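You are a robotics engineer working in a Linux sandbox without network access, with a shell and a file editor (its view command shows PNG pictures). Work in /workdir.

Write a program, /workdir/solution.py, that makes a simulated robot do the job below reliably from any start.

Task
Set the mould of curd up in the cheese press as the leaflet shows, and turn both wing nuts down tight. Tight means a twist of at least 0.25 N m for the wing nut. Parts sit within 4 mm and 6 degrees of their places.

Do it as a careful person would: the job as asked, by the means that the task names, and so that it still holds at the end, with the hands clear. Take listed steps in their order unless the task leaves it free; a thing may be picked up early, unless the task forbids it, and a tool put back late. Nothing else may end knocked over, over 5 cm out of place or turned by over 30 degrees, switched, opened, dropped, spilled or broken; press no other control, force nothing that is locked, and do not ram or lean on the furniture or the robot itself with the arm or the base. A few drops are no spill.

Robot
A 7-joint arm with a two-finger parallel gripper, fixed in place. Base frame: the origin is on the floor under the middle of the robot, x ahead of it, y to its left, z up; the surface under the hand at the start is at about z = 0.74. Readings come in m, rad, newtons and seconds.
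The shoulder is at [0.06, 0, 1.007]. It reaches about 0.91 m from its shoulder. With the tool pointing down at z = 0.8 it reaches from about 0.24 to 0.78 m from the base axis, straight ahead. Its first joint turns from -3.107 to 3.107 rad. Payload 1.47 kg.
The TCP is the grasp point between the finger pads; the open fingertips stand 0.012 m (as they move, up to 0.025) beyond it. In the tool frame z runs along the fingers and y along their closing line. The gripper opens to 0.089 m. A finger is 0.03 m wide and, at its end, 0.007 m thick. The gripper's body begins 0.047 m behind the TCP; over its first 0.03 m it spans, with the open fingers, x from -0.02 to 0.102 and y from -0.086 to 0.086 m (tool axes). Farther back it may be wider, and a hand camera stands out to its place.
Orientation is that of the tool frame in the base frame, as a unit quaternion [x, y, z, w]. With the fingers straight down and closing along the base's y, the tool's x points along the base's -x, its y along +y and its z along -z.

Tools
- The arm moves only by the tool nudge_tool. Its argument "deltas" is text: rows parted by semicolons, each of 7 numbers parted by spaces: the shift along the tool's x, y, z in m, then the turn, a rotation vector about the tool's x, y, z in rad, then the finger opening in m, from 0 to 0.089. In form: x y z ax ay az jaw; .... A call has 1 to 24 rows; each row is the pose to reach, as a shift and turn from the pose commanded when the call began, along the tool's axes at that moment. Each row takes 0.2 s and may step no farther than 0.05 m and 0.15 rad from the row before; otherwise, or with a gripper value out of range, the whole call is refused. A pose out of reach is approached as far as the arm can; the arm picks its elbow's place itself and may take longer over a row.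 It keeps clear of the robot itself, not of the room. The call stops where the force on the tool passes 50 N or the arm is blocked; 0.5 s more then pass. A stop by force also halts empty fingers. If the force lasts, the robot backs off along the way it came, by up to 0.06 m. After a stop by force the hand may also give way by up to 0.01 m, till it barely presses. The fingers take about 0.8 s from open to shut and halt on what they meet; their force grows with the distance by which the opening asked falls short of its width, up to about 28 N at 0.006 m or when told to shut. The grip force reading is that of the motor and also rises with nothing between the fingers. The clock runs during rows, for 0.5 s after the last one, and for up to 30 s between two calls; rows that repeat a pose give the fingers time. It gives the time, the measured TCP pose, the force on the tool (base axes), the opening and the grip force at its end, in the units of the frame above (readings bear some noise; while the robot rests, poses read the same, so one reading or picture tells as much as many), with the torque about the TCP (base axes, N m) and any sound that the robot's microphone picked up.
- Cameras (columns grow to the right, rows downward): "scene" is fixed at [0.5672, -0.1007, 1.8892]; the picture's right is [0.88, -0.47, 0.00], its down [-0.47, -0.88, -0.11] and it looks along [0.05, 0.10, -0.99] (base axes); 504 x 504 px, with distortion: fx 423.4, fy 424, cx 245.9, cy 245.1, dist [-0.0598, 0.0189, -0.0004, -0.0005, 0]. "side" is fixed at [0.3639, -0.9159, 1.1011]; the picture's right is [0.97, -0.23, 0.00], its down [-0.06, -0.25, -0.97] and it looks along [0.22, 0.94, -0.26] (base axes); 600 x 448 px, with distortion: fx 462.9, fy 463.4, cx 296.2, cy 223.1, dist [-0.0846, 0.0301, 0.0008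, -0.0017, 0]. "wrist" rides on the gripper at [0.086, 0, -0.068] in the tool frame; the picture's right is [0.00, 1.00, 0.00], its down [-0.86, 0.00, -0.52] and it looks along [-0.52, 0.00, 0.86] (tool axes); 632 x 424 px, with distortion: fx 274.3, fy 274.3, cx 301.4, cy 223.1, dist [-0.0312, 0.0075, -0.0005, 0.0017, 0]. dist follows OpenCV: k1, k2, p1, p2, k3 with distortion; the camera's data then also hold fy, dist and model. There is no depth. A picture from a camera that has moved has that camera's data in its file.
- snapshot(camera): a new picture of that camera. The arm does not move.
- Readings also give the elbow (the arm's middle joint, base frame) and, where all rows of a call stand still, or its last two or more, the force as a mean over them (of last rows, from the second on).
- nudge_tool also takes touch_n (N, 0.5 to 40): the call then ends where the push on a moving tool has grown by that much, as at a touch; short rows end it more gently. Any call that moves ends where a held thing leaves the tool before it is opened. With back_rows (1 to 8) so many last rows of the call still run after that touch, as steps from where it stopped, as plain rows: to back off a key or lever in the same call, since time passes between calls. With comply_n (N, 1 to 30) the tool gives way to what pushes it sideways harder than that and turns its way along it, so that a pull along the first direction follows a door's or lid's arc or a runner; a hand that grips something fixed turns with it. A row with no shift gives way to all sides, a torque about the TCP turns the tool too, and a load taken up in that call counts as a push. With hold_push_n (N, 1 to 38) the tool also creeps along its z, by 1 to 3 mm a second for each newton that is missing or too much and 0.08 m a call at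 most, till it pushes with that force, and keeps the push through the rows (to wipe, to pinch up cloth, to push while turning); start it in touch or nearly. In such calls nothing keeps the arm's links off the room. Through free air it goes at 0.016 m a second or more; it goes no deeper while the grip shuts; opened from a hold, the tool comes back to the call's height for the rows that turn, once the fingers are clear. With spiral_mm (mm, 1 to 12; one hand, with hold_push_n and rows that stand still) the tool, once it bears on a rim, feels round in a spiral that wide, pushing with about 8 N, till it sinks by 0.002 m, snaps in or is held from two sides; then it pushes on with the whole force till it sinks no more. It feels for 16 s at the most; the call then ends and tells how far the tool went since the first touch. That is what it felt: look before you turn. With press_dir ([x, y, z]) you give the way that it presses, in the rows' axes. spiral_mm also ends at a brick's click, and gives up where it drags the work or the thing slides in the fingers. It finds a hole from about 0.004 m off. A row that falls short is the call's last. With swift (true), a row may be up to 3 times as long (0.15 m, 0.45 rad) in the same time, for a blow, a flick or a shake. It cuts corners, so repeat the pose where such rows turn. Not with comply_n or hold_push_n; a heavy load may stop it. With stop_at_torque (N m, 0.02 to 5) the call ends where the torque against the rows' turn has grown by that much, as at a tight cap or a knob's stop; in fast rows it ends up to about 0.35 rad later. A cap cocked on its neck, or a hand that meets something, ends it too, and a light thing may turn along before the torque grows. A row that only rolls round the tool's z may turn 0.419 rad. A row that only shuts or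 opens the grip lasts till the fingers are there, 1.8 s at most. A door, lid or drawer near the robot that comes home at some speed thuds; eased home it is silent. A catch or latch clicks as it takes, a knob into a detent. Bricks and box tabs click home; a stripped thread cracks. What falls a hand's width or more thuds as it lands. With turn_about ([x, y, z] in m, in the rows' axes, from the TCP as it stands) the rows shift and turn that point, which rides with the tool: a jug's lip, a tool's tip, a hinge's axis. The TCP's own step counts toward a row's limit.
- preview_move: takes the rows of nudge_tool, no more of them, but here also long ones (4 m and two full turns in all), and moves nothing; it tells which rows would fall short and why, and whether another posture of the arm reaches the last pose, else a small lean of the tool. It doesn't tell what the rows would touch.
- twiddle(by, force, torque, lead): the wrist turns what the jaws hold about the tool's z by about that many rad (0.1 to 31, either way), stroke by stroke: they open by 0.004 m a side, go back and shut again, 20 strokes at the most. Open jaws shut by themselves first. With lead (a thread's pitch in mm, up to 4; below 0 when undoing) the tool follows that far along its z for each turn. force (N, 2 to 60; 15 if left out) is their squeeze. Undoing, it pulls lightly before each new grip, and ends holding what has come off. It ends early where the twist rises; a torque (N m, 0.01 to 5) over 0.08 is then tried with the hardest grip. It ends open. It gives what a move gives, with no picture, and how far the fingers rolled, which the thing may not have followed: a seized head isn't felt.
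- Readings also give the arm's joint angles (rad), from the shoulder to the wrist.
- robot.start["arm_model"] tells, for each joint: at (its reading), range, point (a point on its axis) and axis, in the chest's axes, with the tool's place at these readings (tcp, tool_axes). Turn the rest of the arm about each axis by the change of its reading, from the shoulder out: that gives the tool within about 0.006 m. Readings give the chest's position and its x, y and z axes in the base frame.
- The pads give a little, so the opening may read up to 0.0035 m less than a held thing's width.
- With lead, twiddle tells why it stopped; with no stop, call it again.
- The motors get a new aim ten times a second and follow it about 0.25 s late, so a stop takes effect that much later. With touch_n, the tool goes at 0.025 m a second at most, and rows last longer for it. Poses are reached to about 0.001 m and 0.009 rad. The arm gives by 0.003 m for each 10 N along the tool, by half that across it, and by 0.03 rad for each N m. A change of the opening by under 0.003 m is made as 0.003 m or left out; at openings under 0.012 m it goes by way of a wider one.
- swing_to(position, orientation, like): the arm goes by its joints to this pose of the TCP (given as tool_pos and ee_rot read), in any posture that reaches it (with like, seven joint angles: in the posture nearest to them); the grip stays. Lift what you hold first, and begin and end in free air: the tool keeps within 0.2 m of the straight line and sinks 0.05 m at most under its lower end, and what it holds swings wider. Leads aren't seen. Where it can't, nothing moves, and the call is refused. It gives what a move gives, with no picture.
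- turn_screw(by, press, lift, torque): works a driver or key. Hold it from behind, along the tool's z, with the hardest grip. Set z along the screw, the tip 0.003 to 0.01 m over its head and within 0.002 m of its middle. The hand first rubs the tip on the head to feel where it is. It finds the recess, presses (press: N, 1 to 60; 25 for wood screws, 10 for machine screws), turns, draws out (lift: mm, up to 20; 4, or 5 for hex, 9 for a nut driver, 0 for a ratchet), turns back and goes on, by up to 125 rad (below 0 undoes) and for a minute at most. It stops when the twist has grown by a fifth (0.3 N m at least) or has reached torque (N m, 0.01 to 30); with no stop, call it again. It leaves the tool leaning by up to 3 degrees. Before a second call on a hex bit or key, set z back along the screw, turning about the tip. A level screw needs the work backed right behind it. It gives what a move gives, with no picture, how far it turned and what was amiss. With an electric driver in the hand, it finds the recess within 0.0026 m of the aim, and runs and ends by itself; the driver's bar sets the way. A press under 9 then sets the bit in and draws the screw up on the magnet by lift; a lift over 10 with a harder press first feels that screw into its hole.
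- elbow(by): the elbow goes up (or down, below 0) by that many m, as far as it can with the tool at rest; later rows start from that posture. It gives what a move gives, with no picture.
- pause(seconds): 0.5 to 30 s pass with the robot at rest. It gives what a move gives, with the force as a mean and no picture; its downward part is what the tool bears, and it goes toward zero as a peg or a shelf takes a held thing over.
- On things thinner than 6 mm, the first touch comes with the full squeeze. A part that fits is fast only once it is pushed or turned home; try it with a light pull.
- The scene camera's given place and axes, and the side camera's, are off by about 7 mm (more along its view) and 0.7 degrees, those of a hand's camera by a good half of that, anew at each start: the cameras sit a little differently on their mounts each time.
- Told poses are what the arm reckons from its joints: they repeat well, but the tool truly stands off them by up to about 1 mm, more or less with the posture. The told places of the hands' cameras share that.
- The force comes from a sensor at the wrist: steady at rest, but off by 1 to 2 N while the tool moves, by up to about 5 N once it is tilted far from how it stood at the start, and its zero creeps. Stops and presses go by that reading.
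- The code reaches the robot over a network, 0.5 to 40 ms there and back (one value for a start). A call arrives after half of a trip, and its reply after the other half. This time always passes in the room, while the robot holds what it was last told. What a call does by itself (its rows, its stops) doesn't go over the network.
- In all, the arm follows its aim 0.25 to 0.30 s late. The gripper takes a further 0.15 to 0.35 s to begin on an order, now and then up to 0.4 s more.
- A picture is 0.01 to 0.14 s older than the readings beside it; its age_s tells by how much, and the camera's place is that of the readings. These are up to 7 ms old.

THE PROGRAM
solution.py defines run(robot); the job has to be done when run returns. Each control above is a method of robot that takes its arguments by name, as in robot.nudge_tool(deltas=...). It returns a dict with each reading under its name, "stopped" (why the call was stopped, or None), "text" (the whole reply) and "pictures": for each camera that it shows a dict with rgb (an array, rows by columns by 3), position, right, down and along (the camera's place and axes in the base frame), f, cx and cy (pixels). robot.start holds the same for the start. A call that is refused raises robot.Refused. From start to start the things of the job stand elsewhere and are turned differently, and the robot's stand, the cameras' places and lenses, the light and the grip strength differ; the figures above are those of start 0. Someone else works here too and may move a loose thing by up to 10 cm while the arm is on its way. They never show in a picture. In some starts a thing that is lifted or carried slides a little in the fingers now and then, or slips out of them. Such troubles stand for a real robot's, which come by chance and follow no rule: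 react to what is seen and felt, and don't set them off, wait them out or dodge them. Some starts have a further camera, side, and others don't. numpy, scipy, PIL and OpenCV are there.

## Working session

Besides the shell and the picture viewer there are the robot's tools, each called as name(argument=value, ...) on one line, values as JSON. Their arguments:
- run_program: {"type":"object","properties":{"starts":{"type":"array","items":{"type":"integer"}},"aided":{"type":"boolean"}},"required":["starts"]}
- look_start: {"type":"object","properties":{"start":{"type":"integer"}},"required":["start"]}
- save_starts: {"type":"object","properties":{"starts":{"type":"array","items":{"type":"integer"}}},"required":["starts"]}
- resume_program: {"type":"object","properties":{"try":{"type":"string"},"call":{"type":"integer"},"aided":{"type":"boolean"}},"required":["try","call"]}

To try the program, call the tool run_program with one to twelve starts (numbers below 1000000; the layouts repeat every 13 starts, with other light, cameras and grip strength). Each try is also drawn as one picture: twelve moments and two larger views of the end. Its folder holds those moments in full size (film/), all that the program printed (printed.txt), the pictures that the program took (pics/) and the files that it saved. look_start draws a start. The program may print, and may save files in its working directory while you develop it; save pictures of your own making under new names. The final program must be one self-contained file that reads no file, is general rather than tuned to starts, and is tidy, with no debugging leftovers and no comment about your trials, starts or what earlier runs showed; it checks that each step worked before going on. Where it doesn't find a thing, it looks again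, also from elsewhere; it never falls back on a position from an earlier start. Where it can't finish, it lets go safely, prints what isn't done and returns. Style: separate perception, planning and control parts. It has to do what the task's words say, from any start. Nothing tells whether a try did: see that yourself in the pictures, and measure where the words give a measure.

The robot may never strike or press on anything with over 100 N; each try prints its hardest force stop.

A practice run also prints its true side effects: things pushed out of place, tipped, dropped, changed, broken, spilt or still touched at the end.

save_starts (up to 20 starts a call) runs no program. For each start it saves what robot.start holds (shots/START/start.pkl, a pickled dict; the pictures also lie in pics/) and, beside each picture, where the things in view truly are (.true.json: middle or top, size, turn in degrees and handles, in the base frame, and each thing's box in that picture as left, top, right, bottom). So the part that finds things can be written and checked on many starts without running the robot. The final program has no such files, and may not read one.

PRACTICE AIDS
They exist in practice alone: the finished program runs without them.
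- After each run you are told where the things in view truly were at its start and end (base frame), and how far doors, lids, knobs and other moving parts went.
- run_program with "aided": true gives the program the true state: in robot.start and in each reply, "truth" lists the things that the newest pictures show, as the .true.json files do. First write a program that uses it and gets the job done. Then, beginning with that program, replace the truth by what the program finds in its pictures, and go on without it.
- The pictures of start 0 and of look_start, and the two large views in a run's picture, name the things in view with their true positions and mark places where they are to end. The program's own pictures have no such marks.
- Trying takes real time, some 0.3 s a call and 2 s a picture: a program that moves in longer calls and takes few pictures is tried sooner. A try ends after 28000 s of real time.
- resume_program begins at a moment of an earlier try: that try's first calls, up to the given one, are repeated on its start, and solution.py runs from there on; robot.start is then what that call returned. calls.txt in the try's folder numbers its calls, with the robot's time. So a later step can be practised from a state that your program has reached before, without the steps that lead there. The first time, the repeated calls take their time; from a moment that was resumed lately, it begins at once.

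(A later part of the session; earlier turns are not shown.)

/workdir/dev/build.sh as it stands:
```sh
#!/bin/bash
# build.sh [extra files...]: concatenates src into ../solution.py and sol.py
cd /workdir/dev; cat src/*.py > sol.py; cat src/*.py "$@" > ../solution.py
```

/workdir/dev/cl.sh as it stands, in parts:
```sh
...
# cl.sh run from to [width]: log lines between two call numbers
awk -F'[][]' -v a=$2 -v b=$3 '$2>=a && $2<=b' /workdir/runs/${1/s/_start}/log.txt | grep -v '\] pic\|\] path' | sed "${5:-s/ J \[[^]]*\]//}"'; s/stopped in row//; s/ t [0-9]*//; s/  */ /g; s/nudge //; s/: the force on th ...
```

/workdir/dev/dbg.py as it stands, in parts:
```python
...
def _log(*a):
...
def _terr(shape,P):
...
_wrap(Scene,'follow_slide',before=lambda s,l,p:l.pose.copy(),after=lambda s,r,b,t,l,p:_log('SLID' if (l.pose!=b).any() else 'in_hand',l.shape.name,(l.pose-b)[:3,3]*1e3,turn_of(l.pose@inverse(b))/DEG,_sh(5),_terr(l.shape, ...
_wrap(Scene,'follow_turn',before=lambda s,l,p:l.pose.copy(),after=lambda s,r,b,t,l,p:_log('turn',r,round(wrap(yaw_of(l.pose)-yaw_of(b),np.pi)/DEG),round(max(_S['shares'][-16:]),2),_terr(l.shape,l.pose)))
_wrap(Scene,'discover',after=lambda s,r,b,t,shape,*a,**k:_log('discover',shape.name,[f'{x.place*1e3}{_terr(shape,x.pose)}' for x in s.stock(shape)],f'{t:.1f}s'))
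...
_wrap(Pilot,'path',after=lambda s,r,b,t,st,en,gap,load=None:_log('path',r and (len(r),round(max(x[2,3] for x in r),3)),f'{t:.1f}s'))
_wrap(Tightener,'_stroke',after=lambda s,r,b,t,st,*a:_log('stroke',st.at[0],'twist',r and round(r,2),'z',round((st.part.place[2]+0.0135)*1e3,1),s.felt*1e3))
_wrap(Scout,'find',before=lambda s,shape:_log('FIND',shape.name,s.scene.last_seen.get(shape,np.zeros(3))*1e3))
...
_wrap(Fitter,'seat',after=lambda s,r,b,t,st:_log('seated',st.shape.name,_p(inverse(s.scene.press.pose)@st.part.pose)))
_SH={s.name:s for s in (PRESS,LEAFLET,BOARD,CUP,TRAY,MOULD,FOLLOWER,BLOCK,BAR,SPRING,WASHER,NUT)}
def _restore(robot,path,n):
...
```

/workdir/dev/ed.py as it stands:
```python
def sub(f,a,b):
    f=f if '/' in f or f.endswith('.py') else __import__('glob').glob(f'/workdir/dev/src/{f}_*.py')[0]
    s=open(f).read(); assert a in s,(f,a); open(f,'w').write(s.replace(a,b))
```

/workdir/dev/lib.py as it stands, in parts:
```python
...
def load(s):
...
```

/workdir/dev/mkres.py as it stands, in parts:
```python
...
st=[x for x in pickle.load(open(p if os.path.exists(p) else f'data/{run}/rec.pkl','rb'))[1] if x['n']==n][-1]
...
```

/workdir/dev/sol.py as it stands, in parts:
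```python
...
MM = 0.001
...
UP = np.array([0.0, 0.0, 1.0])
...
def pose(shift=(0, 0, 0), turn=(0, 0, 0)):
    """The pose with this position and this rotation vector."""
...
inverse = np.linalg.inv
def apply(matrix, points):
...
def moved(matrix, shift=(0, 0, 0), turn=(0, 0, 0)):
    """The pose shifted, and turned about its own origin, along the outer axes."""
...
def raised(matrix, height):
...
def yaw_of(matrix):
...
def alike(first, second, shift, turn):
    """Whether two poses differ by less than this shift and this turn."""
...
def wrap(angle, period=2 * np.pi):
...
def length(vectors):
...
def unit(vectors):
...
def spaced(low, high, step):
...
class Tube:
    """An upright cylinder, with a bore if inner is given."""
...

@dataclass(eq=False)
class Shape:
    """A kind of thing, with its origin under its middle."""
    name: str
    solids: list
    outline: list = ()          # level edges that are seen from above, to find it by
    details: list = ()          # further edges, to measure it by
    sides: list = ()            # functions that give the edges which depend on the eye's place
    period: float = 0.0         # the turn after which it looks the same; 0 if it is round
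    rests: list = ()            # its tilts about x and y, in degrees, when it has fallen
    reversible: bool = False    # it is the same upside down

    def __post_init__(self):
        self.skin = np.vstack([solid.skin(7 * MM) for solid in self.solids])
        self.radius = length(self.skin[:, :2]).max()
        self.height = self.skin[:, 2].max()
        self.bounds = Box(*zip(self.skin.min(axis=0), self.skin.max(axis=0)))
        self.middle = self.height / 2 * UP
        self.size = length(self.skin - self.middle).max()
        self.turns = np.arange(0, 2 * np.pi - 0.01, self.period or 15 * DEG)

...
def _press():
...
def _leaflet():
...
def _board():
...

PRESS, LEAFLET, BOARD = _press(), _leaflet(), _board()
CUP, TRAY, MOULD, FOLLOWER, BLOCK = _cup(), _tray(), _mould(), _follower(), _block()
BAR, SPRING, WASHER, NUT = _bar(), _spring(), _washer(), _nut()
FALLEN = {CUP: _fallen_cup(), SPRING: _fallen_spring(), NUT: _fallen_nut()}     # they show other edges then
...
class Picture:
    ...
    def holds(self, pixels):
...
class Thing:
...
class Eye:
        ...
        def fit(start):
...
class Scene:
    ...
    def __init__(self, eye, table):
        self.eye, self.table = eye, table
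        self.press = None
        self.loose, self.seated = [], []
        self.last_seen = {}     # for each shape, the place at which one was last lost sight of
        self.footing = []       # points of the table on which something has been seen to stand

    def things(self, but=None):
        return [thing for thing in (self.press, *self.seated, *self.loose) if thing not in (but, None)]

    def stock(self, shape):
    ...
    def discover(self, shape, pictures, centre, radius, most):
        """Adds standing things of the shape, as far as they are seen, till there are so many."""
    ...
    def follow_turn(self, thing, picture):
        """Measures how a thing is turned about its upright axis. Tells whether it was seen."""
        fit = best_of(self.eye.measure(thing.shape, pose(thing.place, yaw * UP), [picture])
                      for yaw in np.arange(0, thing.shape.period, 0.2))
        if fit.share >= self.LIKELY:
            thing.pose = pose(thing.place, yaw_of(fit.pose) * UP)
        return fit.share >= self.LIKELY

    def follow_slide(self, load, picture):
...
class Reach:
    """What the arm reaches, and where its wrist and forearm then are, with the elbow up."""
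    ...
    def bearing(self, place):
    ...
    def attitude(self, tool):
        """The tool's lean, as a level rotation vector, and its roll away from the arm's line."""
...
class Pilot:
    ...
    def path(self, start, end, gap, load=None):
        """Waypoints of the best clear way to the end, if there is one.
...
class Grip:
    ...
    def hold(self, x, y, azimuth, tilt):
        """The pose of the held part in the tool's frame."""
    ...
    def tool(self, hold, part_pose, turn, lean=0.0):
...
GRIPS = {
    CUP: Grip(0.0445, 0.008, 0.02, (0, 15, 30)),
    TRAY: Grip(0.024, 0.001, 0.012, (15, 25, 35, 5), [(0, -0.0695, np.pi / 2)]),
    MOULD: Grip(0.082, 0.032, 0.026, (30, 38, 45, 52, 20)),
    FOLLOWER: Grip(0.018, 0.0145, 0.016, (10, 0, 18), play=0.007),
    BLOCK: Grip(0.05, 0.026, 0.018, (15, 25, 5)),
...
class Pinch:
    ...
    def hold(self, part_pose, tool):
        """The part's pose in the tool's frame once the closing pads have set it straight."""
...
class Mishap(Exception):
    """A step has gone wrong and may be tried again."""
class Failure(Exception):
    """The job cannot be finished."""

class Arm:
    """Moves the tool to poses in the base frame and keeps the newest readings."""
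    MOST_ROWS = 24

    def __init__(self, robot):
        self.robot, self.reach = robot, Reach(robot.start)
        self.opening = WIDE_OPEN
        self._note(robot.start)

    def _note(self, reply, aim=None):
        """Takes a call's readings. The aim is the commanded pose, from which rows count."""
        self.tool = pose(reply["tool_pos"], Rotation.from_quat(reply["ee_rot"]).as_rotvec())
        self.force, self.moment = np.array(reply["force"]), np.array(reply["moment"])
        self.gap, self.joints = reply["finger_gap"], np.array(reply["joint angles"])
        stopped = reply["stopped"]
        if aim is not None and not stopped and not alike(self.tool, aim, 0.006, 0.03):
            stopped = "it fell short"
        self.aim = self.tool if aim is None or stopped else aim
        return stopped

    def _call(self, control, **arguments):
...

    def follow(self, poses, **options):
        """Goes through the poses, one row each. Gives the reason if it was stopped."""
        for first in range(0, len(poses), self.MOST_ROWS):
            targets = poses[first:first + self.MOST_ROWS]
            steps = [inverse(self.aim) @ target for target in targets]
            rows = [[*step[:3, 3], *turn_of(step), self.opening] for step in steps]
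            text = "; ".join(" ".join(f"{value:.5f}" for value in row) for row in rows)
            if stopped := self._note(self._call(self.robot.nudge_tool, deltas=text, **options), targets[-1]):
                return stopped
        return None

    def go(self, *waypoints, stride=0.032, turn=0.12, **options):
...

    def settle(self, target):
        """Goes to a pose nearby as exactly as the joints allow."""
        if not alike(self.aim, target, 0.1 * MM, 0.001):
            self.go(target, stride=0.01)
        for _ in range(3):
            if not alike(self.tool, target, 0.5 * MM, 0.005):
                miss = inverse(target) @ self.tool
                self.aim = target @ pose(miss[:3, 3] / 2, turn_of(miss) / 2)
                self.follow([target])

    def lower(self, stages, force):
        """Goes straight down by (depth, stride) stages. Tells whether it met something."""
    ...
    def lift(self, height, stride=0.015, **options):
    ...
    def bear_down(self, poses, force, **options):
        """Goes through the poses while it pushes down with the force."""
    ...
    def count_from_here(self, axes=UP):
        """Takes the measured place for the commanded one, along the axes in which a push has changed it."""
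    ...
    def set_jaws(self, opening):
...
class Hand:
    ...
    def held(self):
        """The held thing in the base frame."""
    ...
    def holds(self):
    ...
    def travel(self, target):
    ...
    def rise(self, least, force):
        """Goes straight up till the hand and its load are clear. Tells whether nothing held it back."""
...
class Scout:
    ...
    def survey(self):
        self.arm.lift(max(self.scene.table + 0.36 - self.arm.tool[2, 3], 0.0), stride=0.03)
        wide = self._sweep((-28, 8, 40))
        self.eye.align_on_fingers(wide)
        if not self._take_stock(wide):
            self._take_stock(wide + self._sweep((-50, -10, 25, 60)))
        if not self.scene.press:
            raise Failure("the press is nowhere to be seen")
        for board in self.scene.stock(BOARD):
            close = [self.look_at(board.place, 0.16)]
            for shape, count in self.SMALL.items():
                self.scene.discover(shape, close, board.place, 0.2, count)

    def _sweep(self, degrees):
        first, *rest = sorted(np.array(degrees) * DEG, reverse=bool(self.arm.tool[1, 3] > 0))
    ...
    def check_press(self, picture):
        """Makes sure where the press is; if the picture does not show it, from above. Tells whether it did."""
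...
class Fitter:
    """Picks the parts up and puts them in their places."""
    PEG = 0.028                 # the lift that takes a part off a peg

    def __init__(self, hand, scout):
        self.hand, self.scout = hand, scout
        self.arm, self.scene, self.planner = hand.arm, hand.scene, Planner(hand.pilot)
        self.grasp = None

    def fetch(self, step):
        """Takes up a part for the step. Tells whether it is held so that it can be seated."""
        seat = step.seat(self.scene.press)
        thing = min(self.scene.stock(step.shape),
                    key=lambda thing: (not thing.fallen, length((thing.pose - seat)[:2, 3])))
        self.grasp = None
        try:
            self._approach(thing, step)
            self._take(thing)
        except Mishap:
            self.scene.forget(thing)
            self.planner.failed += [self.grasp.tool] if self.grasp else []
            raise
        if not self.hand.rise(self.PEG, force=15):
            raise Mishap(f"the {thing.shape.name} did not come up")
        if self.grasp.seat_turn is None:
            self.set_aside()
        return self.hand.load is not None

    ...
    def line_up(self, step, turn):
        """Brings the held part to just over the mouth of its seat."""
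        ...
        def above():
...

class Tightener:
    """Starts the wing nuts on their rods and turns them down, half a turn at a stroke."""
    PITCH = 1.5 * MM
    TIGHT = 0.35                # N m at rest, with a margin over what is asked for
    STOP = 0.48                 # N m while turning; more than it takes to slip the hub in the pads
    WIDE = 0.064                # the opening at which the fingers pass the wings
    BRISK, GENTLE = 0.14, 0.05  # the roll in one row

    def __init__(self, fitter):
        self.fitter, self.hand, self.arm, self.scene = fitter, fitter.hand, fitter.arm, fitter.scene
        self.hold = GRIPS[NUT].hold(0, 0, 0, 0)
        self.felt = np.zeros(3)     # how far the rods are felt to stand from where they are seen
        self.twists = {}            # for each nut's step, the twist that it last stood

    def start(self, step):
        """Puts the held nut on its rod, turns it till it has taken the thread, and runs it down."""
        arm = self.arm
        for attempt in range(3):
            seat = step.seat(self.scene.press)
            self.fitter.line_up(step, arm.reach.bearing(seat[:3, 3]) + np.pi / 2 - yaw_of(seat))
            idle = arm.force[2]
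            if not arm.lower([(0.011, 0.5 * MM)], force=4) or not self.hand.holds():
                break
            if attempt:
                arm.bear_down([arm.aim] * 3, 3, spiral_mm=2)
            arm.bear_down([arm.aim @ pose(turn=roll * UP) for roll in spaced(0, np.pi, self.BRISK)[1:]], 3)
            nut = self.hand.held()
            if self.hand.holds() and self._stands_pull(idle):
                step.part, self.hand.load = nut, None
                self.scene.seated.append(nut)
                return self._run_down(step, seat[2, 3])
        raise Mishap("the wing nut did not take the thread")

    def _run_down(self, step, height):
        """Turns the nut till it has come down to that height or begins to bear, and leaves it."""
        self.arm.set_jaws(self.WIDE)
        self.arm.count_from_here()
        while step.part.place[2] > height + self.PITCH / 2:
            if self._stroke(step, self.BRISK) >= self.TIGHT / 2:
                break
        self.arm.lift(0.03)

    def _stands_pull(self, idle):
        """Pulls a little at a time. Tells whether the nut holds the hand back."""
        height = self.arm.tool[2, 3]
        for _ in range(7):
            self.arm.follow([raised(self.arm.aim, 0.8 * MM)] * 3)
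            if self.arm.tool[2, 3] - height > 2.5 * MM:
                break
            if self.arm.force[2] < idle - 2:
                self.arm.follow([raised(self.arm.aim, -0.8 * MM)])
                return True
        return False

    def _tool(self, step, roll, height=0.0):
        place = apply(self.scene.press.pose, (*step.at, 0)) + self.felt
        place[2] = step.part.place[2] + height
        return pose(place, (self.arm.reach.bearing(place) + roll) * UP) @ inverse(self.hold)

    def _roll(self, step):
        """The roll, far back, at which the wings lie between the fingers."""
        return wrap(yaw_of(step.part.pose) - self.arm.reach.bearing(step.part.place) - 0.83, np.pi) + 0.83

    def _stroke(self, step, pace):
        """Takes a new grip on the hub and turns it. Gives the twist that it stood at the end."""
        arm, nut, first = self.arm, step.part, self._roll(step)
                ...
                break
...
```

View /workdir/view/a.png

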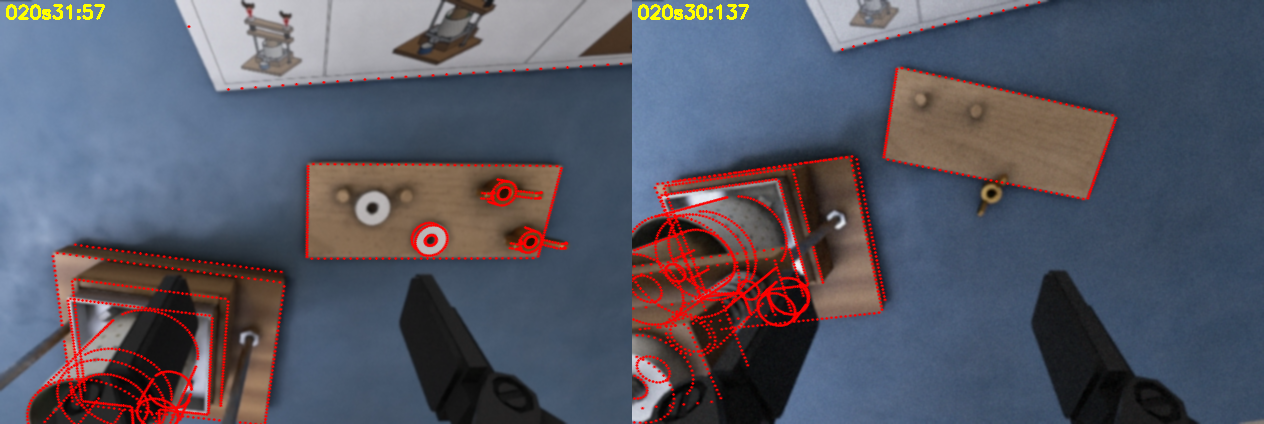

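```bash
cd /workdir/dev; cat > /tmp/e.py <<'EOF'
import sys; sys.path.insert(0,'/workdir/dev')
from ed import sub
f='/workdir/dev/src/60_skills.py'; s=open(f).read()
s=s[:s.index('class Tightener:')]+'''class Tightener:
    """Starts the wing nuts on their rods and turns them down, half a turn at a stroke."""
    PITCH = 1.5 * MM
    LEAD = PITCH / (2 * np.pi)
    TIGHT = 0.35                # N m at rest, with a margin over what is asked for
    STOP = 0.48                 # N m while turning
    WIDE = 0.064                # the opening at which the fingers pass the wings
    BRISK, GENTLE = 0.14, 0.05  # the roll in one row
    LAST_ROLL = -np.pi / 2

    def __init__(self, fitter):
        self.fitter, self.hand, self.arm, self.scene = fitter, fitter.hand, fitter.arm, fitter.scene
        self.hold = GRIPS[NUT].hold(0, 0, 0, 0)
        self.axes = {}          # for each nut's step, where its rod is felt to stand
        self.twists = {}        # and the twist that the nut last stood

    def start(self, step):
        """Puts the held nut on its rod, turns it till it has taken the thread, and runs it down."""
        arm, hand = self.arm, self.hand
        for attempt in range(3):
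            seat = step.seat(self.scene.press)
            self.fitter.line_up(step, arm.reach.bearing(seat[:3, 3]) - self.LAST_ROLL - yaw_of(seat))
            idle = arm.force[2]
            if not arm.lower([(0.011, 0.5 * MM)], force=4) or not hand.holds():
                break
            if attempt:
                arm.bear_down([arm.aim] * 3, 3, spiral_mm=2)
            arm.bear_down([arm.aim @ hand.load.pose @ pose(turn=-turn * UP) @ inverse(hand.load.pose)
                           for turn in spaced(0, np.pi, self.BRISK)[1:]], 3)
            nut = hand.held()
            if hand.holds() and self._stands_pull(idle):
                step.part, hand.load = nut, None
                self.scene.seated.append(nut)
                self.axes[step], self.twists[step] = nut.place[:2].copy(), 0.0
                arm.set_jaws(self.WIDE)
                arm.count_from_here()
                self._run_down(step)
                arm.lift(0.03)
                return
        raise Mishap("the wing nut did not take the thread")

    def _stands_pull(self, idle):
        """Pulls a little at a time. Tells whether the nut holds the hand back."""
        height = self.arm.tool[2, 3]
        for _ in range(7):
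            self.arm.follow([raised(self.arm.aim, 0.8 * MM)] * 3)
            if self.arm.tool[2, 3] - height > 2.5 * MM:
                break
            if self.arm.force[2] < idle - 2:
                self.arm.follow([raised(self.arm.aim, -0.8 * MM)])
                return True
        return False

    def _run_down(self, step):
        """Turns the nut till it has come down to its washer or begins to bear."""
        down = step.seat(self.scene.press)[2, 3] + self.PITCH / 2
        while step.part.place[2] > down and self.twists[step] < self.TIGHT / 2:
            self._stroke(step, self.BRISK)

    def _tool(self, step, roll, height=0.0):
        place = np.append(self.axes[step], step.part.place[2] + height)
        return pose(place, (self.arm.reach.bearing(place) + roll) * UP) @ inverse(self.hold)

    def _first_roll(self, step):
        """The roll, far back, at which the wings lie between the fingers."""
        middle = Reach.MOST_ROLL - np.pi / 2
        return wrap(yaw_of(step.part.pose) - self.arm.reach.bearing(step.part.place) - middle, np.pi) + middle

    def _stroke(self, step, pace):
        """Takes a new grip on the hub and turns it. Tells whether the nut is tight."""
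        arm, nut, first = self.arm, step.part, self._first_roll(step)
        rolls = spaced(arm.reach.attitude(arm.aim)[1], first, self.BRISK)[1:]
        if arm.follow([self._tool(step, roll) for roll in rolls]):
            raise Mishap("the fingers met the wing nut")
        arm.settle(arm.aim, within=1.5 * MM)
        idle = arm.strain()
        arm.set_jaws(GRIPS[NUT].width - 0.008)
        if abs(arm.gap - GRIPS[NUT].width) > 0.004:
            raise Mishap("the fingers did not close on the wing nut's hub")
        self.axes[step] += 0.7 * (arm.strain() - idle).off_centre
        self._turn(step, first, pace, idle)
        strain, turned = arm.strain() - idle, first - arm.reach.attitude(arm.tool)[1]
        if turned > 0.75 * np.pi and strain.twist < self.TIGHT:
            self.axes[step] += 0.5 * strain.off_centre
        self.twists[step] = strain.twist
        nut.pose = moved(nut.pose, -turned * self.LEAD * UP, -turned * UP)
        arm.set_jaws(self.WIDE)
        return strain.twist >= self.TIGHT

    def _turn(self, step, first, pace, idle):
        """Rolls on as far as it can or till the nut is tight, through the jerks of a hub that slips."""
        arm = self.arm
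        for _ in range(12):
            roll, twist = arm.reach.attitude(arm.aim)[1], (arm.strain() - idle).twist
            if roll < self.LAST_ROLL + 0.07 or twist >= self.TIGHT:
                return
            rolls = [roll - 0.01, roll - 0.03, *spaced(roll - 0.06, self.LAST_ROLL, pace * 1.06)]
            tools = [self._tool(step, roll, (roll - first) * self.LEAD) for roll in rolls[:arm.MOST_ROWS]]
            if arm.follow(tools, leeway=4, stop_at_torque=self.STOP - twist):
                self._lean_on(idle)

    def _lean_on(self, idle):
        """Raises the twist little by little, at rest, till it is as great as is wanted."""
        for _ in range(6):
            if (self.arm.strain() - idle).twist < self.TIGHT:
                self.arm.follow([self.arm.aim @ pose(turn=0.007 * UP)] * 3, leeway=4)

    def _visit(self, step):
        """Looks how a nut stands, then turns it on. Tells whether it is tight, and whether it was so before."""
        arm, nut = self.arm, step.part
        self.hand.travel(self._tool(step, self._first_roll(step), 0.035))
        arm.set_jaws(self.WIDE)
        picture = arm.picture()
        if not self.fitter.scout.check_press(picture):
            self.axes[step] = nut.place[:2].copy()
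            self.hand.travel(self._tool(step, self._first_roll(step), 0.035))
            picture = arm.picture()
        seen = self.scene.follow_turn(nut, picture)[:2]
        if length(seen - self.axes[step]) > 2 * MM:
            self.axes[step] = seen
        arm.go(self._tool(step, self._first_roll(step), 0.03))
        arm.go(self._tool(step, self._first_roll(step)), stride=5 * MM, touch_n=6)
        height = nut.place[2]
        self._run_down(step)
        tight = any(self._stroke(step, self.GENTLE) for _ in range(2))
        arm.lift(0.035)
        return tight, tight and height - nut.place[2] < self.PITCH / 8

    def tighten(self, steps):
        """Turns the nuts by turns, till one is found still tight after the other has been made so."""
        steps, other_tight = sorted(steps, key=lambda step: -step.part.place[2]), False
        for visit in range(24):
            tight, was_tight = self._visit(steps[visit % 2])
            if was_tight and other_tight:
                return
            other_tight = tight
        raise Failure("the wing nuts do not get tight")


'''
open(f,'w').write(s)
sub('50','''class Arm:
''','''@dataclass
class Strain:
    """What bears on the hand, and how far it is off its commanded place, both seen from above."""
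    push: np.ndarray
    twist: float
    give: np.ndarray

    def __sub__(self, other):
        return Strain(self.push - other.push, self.twist - other.twist, self.give - other.give)

    @property
    def off_centre(self):
        """The shift that would relieve the hand. The joints hold against a light push."""
        way = unit(self.push)
        gave = max(self.give @ way, 0) if length(self.push) > 2.5 else 0
        return way * min(0.3 * MM * length(self.push) + gave, 8 * MM)


class Arm:
''')
sub('50','''    def _note(self, reply, aim=None):
''','''    def _note(self, reply, aim=None, leeway=1):
''')
sub('50','''not alike(self.tool, aim, 0.006, 0.03):''','''not alike(self.tool, aim, 0.006 * leeway, 0.03 * leeway):''')
sub('50','''    def follow(self, poses, **options):
        """Goes through the poses, one row each. Gives the reason if it was stopped."""
''','''    def strain(self):
        return Strain(self.force[:2], self.moment[2], (self.tool - self.aim)[:2, 3])

    def follow(self, poses, leeway=1, **options):
        """Goes through the poses, one row each. Gives the reason if it was stopped or fell short.

        A hand that grips something fixed may end farther off than a free one: by so many times, its leeway.
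        """
''')
sub('50','''            if stopped := self._note(self._call(self.robot.nudge_tool, deltas=text, **options), targets[-1]):
''','''            reply = self._call(self.robot.nudge_tool, deltas=text, **options)
            if stopped := self._note(reply, targets[-1], leeway):
''')
sub('50','''    def settle(self, target):
        """Goes to a pose nearby as exactly as the joints allow."""''','''    def settle(self, target, within=0.5 * MM):
        """Goes to a pose nearby, and corrects what it misses as far as the joints allow."""''')
sub('50','''if not alike(self.tool, target, 0.5 * MM, 0.005):''','''if not alike(self.tool, target, within, 10 * within):''')
sub('36','''        """Measures how a thing is turned about its upright axis. Tells whether it was seen."""
''','''        """Measures how a thing is turned about its upright axis. Gives the place at which it is seen."""
''')
sub('36','''            thing.pose = pose(thing.place, yaw_of(fit.pose) * UP)
        return fit.share >= self.LIKELY
''','''            thing.pose = pose(thing.place, yaw_of(fit.pose) * UP)
        return (fit if fit.share >= self.SURE else thing).pose[:3, 3].copy()
''')
sub('36','''        self.loose, self.seated = [], []
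''','''        self.loose, self.seated, self.pegs = [], [], []
''')
sub('36','''        return [thing for thing in (self.press, *self.seated, *self.loose) if thing not in (but, None)]
''','''        everything = self.press, *self.seated, *self.loose, *self.pegs
        return [thing for thing in everything if thing not in (but, None)]
''')
sub('20','''PRESS, LEAFLET, BOARD = _press(), _leaflet(), _board()
''','''PRESS, LEAFLET, BOARD = _press(), _leaflet(), _board()
PEG = Shape("peg", [Tube(0.006, (0, 0.016))])       # each spring is stored on one
''')
sub('60','''                self.scene.discover(shape, close, board.place, 0.2, count)
''','''                self.scene.discover(shape, close, board.place, 0.2, count)
        self.scene.pegs = [Thing(PEG, spring.pose) for spring in self.scene.stock(SPRING)]
''')
sub('60','''    PEG = 0.028                 # the lift that takes a part off a peg
''','''    LIFT = 0.028                # takes a part off a peg
''')
sub('60','self.hand.rise(self.PEG,','self.hand.rise(self.LIFT,')
sub('dbg.py',"""'twist',r and round(r,2),'z',round((st.part.place[2]+0.0135)*1e3,1),s.felt*1e3))""","""'twist',round(s.twists[st],2),'z',round((st.part.place[2]+0.0135)*1e3,1),(s.axes[st]-apply(s.scene.press.pose,(*st.at,0))[:2])*1e3))""")
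sub('dbg.py',"""_log('turn',r,""","""_log('turn',(r-l.place)*1e3,_terr(l.shape,pose(r))[:20],""")
sub('dbg.py',"(PRESS,LEAFLET,BOARD,CUP","(PRESS,LEAFLET,BOARD,PEG,CUP")
EOF
python /tmp/e.py; ./build.sh dbg.py; python -c "import sol"; awk 'length>112' sol.py; grep -n "BOARD" lib.py; cat mkres.py
```

```text
7:NAMES={'cheese press base':PRESS,'whey cup':CUP,'whey tray':TRAY,'cheese mould':MOULD,'mould follower':FOLLOWER,'pusher block':BLOCK,'press bar':BAR,'press spring':SPRING,'thrust washer':WASHER,'wing nut':NUT,'peg board':BOARD,'leaflet':LEAFLET}
# mkres.py run call script : builds a solution that resumes at a saved state
import pickle,sys,subprocess
run,n,script=sys.argv[1],int(sys.argv[2]),sys.argv[3]
import os
p=f'/workdir/runs/{run}/rec.pkl'
st=[x for x in pickle.load(open(p if os.path.exists(p) else f'data/{run}/rec.pkl','rb'))[1] if x['n']==n][-1]
open('/tmp/res.py','w').write(f"\n_ST={pickle.dumps(st)!r}\ndef _run(robot):\n    w=_restore(robot,_ST,{n}); go_on(w,robot)\n"+open(script).read())
subprocess.run(['./build.sh','dbg.py','/tmp/res.py'])
```

```bash
cd /workdir/dev; cat > /tmp/e.py <<'EOF'
import sys; sys.path.insert(0,'/workdir/dev')
from ed import sub
sub('60','''            roll, twist = arm.reach.attitude(arm.aim)[1], (arm.strain() - idle).twist
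            if roll < self.LAST_ROLL + 0.07 or twist >= self.TIGHT:
                return
            rolls = [roll - 0.01, roll - 0.03, *spaced(roll - 0.06, self.LAST_ROLL, pace * 1.06)]
''','''            now, twist = arm.reach.attitude(arm.aim)[1], (arm.strain() - idle).twist
            if now < self.LAST_ROLL + 0.07 or twist >= self.TIGHT:
                return
            rolls = [now - 0.01, now - 0.03, *spaced(now - 0.06, self.LAST_ROLL, pace * 1.06)]
''')
sub('lib.py',"'leaflet':LEAFLET}","'leaflet':LEAFLET,'peg':PEG}")
EOF
python /tmp/e.py; echo 'def go_on(w,robot):
    w.finish(); print(w.tightener.twists.values())' > fin.py; python mkres.py 020_start36 288 fin.py
```

```text
(no output)
```

resume_program(try="020_start36", call=288, aided=true)

```text
start 36: the program ran to its end; ended at 927 s after 186 calls; force stops 0; side effects: none; picture: runs/021_start36/film.png
truly, at the start (base frame, m): cheese press base middle [0.631, -0.013, 0.864], turned -113.0 degrees; whey cup middle [0.576, 0.173, 0.757], turned -117.0 degrees; whey tray middle [0.723, 0.188, 0.749], turned -89.0 degrees; cheese mould middle [0.804, 0.322, 0.776], turned -119.0 degrees; mould follower middle [0.594, 0.291, 0.758], turned -77.0 degrees; pusher block middle [0.649, 0.393, 0.764], turned -96.0 degrees; press bar middle [0.419, -0.154, 0.748], turned -118.0 degrees; press spring middle [0.689, -0.243, 0.768], turned -101.0 degrees; thrust washer middle [0.643, -0.26, 0.752], turned -101.0 degrees; press bar middle [0.509, -0.285, 0.748], turned -105.0 degrees; press spring middle [0.678, -0.297, 0.768], turned -101.0 degrees; thrust washer middle [0.631, -0.318, 0.752], turned -101.0 degrees; wing nut middle [0.665, -0.381, 0.761], turned -101.0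 degrees; wing nut middle [0.614, -0.407, 0.761], turned -101.0 degrees
truly, at the end (base frame, m): cheese press base middle [0.631, -0.012, 0.864], turned -112.0 degrees; whey cup middle [0.578, 0.009, 0.772], turned -155.0 degrees; whey tray middle [0.647, -0.018, 0.801], turned -112.0 degrees; cheese mould middle [0.66, -0.023, 0.831], turned 175.0 degrees; mould follower middle [0.661, -0.023, 0.855], turned -114.0 degrees; pusher block middle [0.662, -0.023, 0.873], turned -88.0 degrees; press bar middle [0.66, -0.023, 0.905], turned -112.0 degrees; press spring middle [0.692, 0.052, 0.934], turned -86.0 degrees; thrust washer middle [0.69, 0.053, 0.973], turned -60.0 degrees; press bar middle [0.66, -0.023, 0.961], turned 69.0 degrees; press spring middle [0.632, -0.1, 0.933], turned -83.0 degrees; thrust washer middle [0.63, -0.1, 0.973], turned -82.0 degrees; wing nut middle [0.689, 0.053, 0.991], turned 98.0 degrees; wing nut middle [0.629, -0.099, 0.99], turned -112.0 degrees
dict_values([np.float64(0.48000000000000004), np.float64(0.48000000000000004)])
```

```bash
cd /workdir/dev; L=/workdir/runs/021_start36/log.txt; grep -E 'stroke|MISHAP|=====|\] turn|_press|seated' $L | sed 's/  */ /g' | cut -c1-120; f(){ awk -F'[][]' -v a=$1 -v b=$2 '$2>=a && $2<=b' $L | grep -E 'nudge|swing' | sed 's/  */ /g; s/nudge //; s/stopped in row//; s/ M .*gap/ gap/; s/ t [0-9]* J.*\]//; s/: the.*//' | cut -c1-150; }; f 309 312; f 318 336
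```

```text
[288] ===== wing nut 430
[302] confirm_press 0.63 0.66 d [-0.4 0.2 0. ] 0.17 err[ 1.5 -0.9 -0.5] yaw -0.5
[320] stroke -0.082 twist 0.04 z 997.4 [-2.1 1.6]
[324] stroke -0.082 twist 0.04 z 996.6 [-1.6 0.6]
[328] stroke -0.082 twist 0.03 z 995.9 [-1.9 0.9]
[332] stroke -0.082 twist 0.05 z 995.1 [-1.9 1.5]
[336] stroke -0.082 twist 0.05 z 994.4 [-1.9 1.4]
[340] stroke -0.082 twist -0.03 z 993.6 [-1.8 1.3]
[344] stroke -0.082 twist 0.04 z 992.9 [-1.8 1.4]
[348] stroke -0.082 twist 0.03 z 992.1 [-1.7 0.8]
[349] ===== wing nut 783
[367] confirm_press 0.52 0.75 d [0.4 1.5 0. ] 1.14 err[ 0.7 1. -0.5] yaw 0.6
[384] stroke 0.082 twist 0.04 z 997.5 [-0.4 -1.1]
[388] stroke 0.082 twist 0.02 z 996.7 [-0.5 -1.1]
[392] stroke 0.082 twist 0.02 z 996.0 [-0.5 -1.1]
[396] stroke 0.082 twist 0.0 z 995.2 [-0.4 -1.1]
[401] stroke 0.082 twist 0.03 z 994.5 [-0.3 -2. ]
[405] stroke 0.082 twist 0.05 z 993.7 [-0.3 -1. ]
[409] stroke 0.082 twist 0.01 z 993.0 [-0.2 -1.4]
[413] stroke 0.082 twist 0.0 z 992.2 [-0.2 -1.3]
[414] ===== tighten 1150
[417] confirm_press 0.70 0.69 d [-0. -0.4 0. ] 0.00 err[ 0.6 0.6 -0.5] yaw 0.6
[417] turn [0.1 2.4 0. ] err[ 0.7 0.7 -0.8] -12 0.71 err[ 0.5 -1.6 -0.8] yaw 0.8
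[425] stroke 0.082 twist 0.05 z 991.5 [-0.1 -1.8]
[431] stroke 0.082 twist 0.16 z 990.8 [-0.1 -2. ]
[435] confirm_press 0.66 0.65 d [ 0.1 -0.1 0. ] -0.03 err[ 0.8 0.5 -0.5] yaw 0.6
[435] turn [0.7 0. 0. ] err[ 0.6 1.4 -0.9] 16 0.69 err[-0.1 1.3 -0.9] yaw 0.2
[443] stroke -0.082 twist 0.17 z 991.3 [-0.8 -0.8]
[449] stroke -0.082 twist 0.45 z 991.2 [-0.8 -0.9]
[452] confirm_press 0.74 0.73 d [-0.2 -0.3 0. ] -0.00 err[ 0.6 0.2 -0.5] yaw -0.4
[452] turn [-0.1 2.5 0. ] err[ 0.3 0.5 -0.2] 17 0.69 err[ 0.4 -2. -0.2] yaw -0.5
[459] stroke 0.082 twist 0.48 z 990.5 [-0.2 0.6]
[462] confirm_press 0.67 0.67 d [0. 0.4 0. ] -0.01 err[ 0.6 0.6 -0.5] yaw 0.6
[462] turn [0. 0. 0.] err[-0.3 1.4 -0.8] 27 0.53 err[-0.3 1.4 -0.8] yaw -0.1
[470] stroke -0.082 twist 0.48 z 991.1 [-0.6 -1. ]
[473] confirm_press 0.80 0.82 d [0.1 0.4 0. ] -0.02 err[ 0.7 1.1 -0.5] yaw 0.6
[309] 3 -> [ 689.7 53.9 1012.8] F [-2.7 2.2 0.8] gap 20.3 
[310] 3 -> [ 689.8 53.9 1012.8] F [-2.5 2.2 -0.3] gap 20.3 
[311] 3 -> [ 689.8 53.9 1012.8] F [-2.3 2.2 -1.5] gap 20.3 
[312] 3 -> [ 689.8 53.9 1012.8] F [-2.3 2.3 -1.6] gap 20.3 
[318] 1 -> [ 689.8 52.6 1012.4] F [-2. 0.1 0.4] gap 20.3 
[319] 24 stop_=0.49 -> [ 689.2 54.4 1011.4] F [ 1.4 3.4 -0.2] gap 20.3 
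[320] 1 -> [ 689.5 52.6 1011.7] F [ 0.9 0.3 -0.2] gap 64.4 
[321] 23 -> [ 689.5 54.5 1011.4] F [ 0.6 0.6 -0.5] gap 64.4 
[322] 1 -> [ 689.5 54.4 1011.7] F [1.2 0.5 0. ] gap 20.3 
[323] 24 stop_=0.46 -> [ 689.2 53. 1011. ] F [ 1.6 -2.2 -0.1] gap 20.3 
[324] 1 -> [ 689.3 53.8 1011. ] F [ 1.3 0.7 -0.2] gap 64.0 
[325] 23 -> [ 689.9 53. 1010.9] F [ 1.4 0.6 -0.6] gap 64.0 
[326] 1 -> [ 689.5 52.7 1011.1] F [ 0.8 0.6 -0.3] gap 20.3 
[327] 24 stop_=0.48 -> [ 689.3 54.2 1010.2] F [ 0.8 2.6 -0.5] gap 20.3 
[328] 1 -> [ 689.7 52.9 1010.2] F [1.1 0.5 0. ] gap 64.4 
[329] 23 -> [ 689.9 53.3 1010.2] F [ 1.3 0.5 -0.4] gap 64.4 
[330] 1 -> [ 689.5 53.1 1010. ] F [ 1.2 0.5 -0.3] gap 20.3 
[331] 24 stop_=0.46 -> [ 689.4 53.7 1009.4] F [ 1.4 3.1 -0.5] gap 20.3 
[332] 1 -> [ 689.7 53.3 1009.6] F [ 1.2 0.2 -0.4] gap 64.0 
[333] 23 -> [ 689.8 53.5 1009.8] F [ 1.2 0.6 -0.3] gap 64.0 
[334] 1 -> [ 689.2 53.7 1009.1] F [ 1.2 0.3 -0.5] gap 20.3 
[335] 24 stop_=0.47 -> [ 689.3 53.3 1008.6] F [ 1. 0.5 -0.5] gap 20.3 
[336] 1 -> [ 689.4 53.1 1008.5] F [ 1.1 0.4 -0.6] gap 64.0 
```

```bash
cd /workdir/dev; cat > /tmp/e.py <<'EOF'
import sys; sys.path.insert(0,'/workdir/dev')
from ed import sub
sub('36','''Gives the place at which it is seen."""''','''Gives its place, if that is sure."""''')
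sub('36','''        return (fit if fit.share >= self.SURE else thing).pose[:3, 3].copy()
''','''        return fit.pose[:3, 3] if fit.share >= self.SURE else None
''')
sub('60','''        seen = self.scene.follow_turn(nut, picture)[:2]
        if length(seen - self.axes[step]) > 2 * MM:
            self.axes[step] = seen
''','''        seen = self.scene.follow_turn(nut, picture)
        if seen is not None and length(seen[:2] - self.axes[step]) > 2 * MM:
            self.axes[step] = seen[:2].copy()
''')
sub('60','''                step.part, hand.load = nut, None
                self.scene.seated.append(nut)
                self.axes[step], self.twists[step] = nut.place[:2].copy(), 0.0
''','''                self.axes[step], self.twists[step] = nut.place[:2].copy(), 0.0
                nut.pose = pose((*step.seat(self.scene.press)[:2, 3], nut.place[2]), yaw_of(nut.pose) * UP)
                step.part, hand.load = nut, None
                self.scene.seated.append(nut)
''')
sub('dbg.py',"""_log('turn',(r-l.place)*1e3,_terr(l.shape,pose(r))[:20],""","""_log('turn',r is not None and _terr(l.shape,pose(r))[:20],""")
EOF
python /tmp/e.py; ./build.sh dbg.py; python -c "import sol"; awk 'length>112' sol.py
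```

```text
(no output)
```

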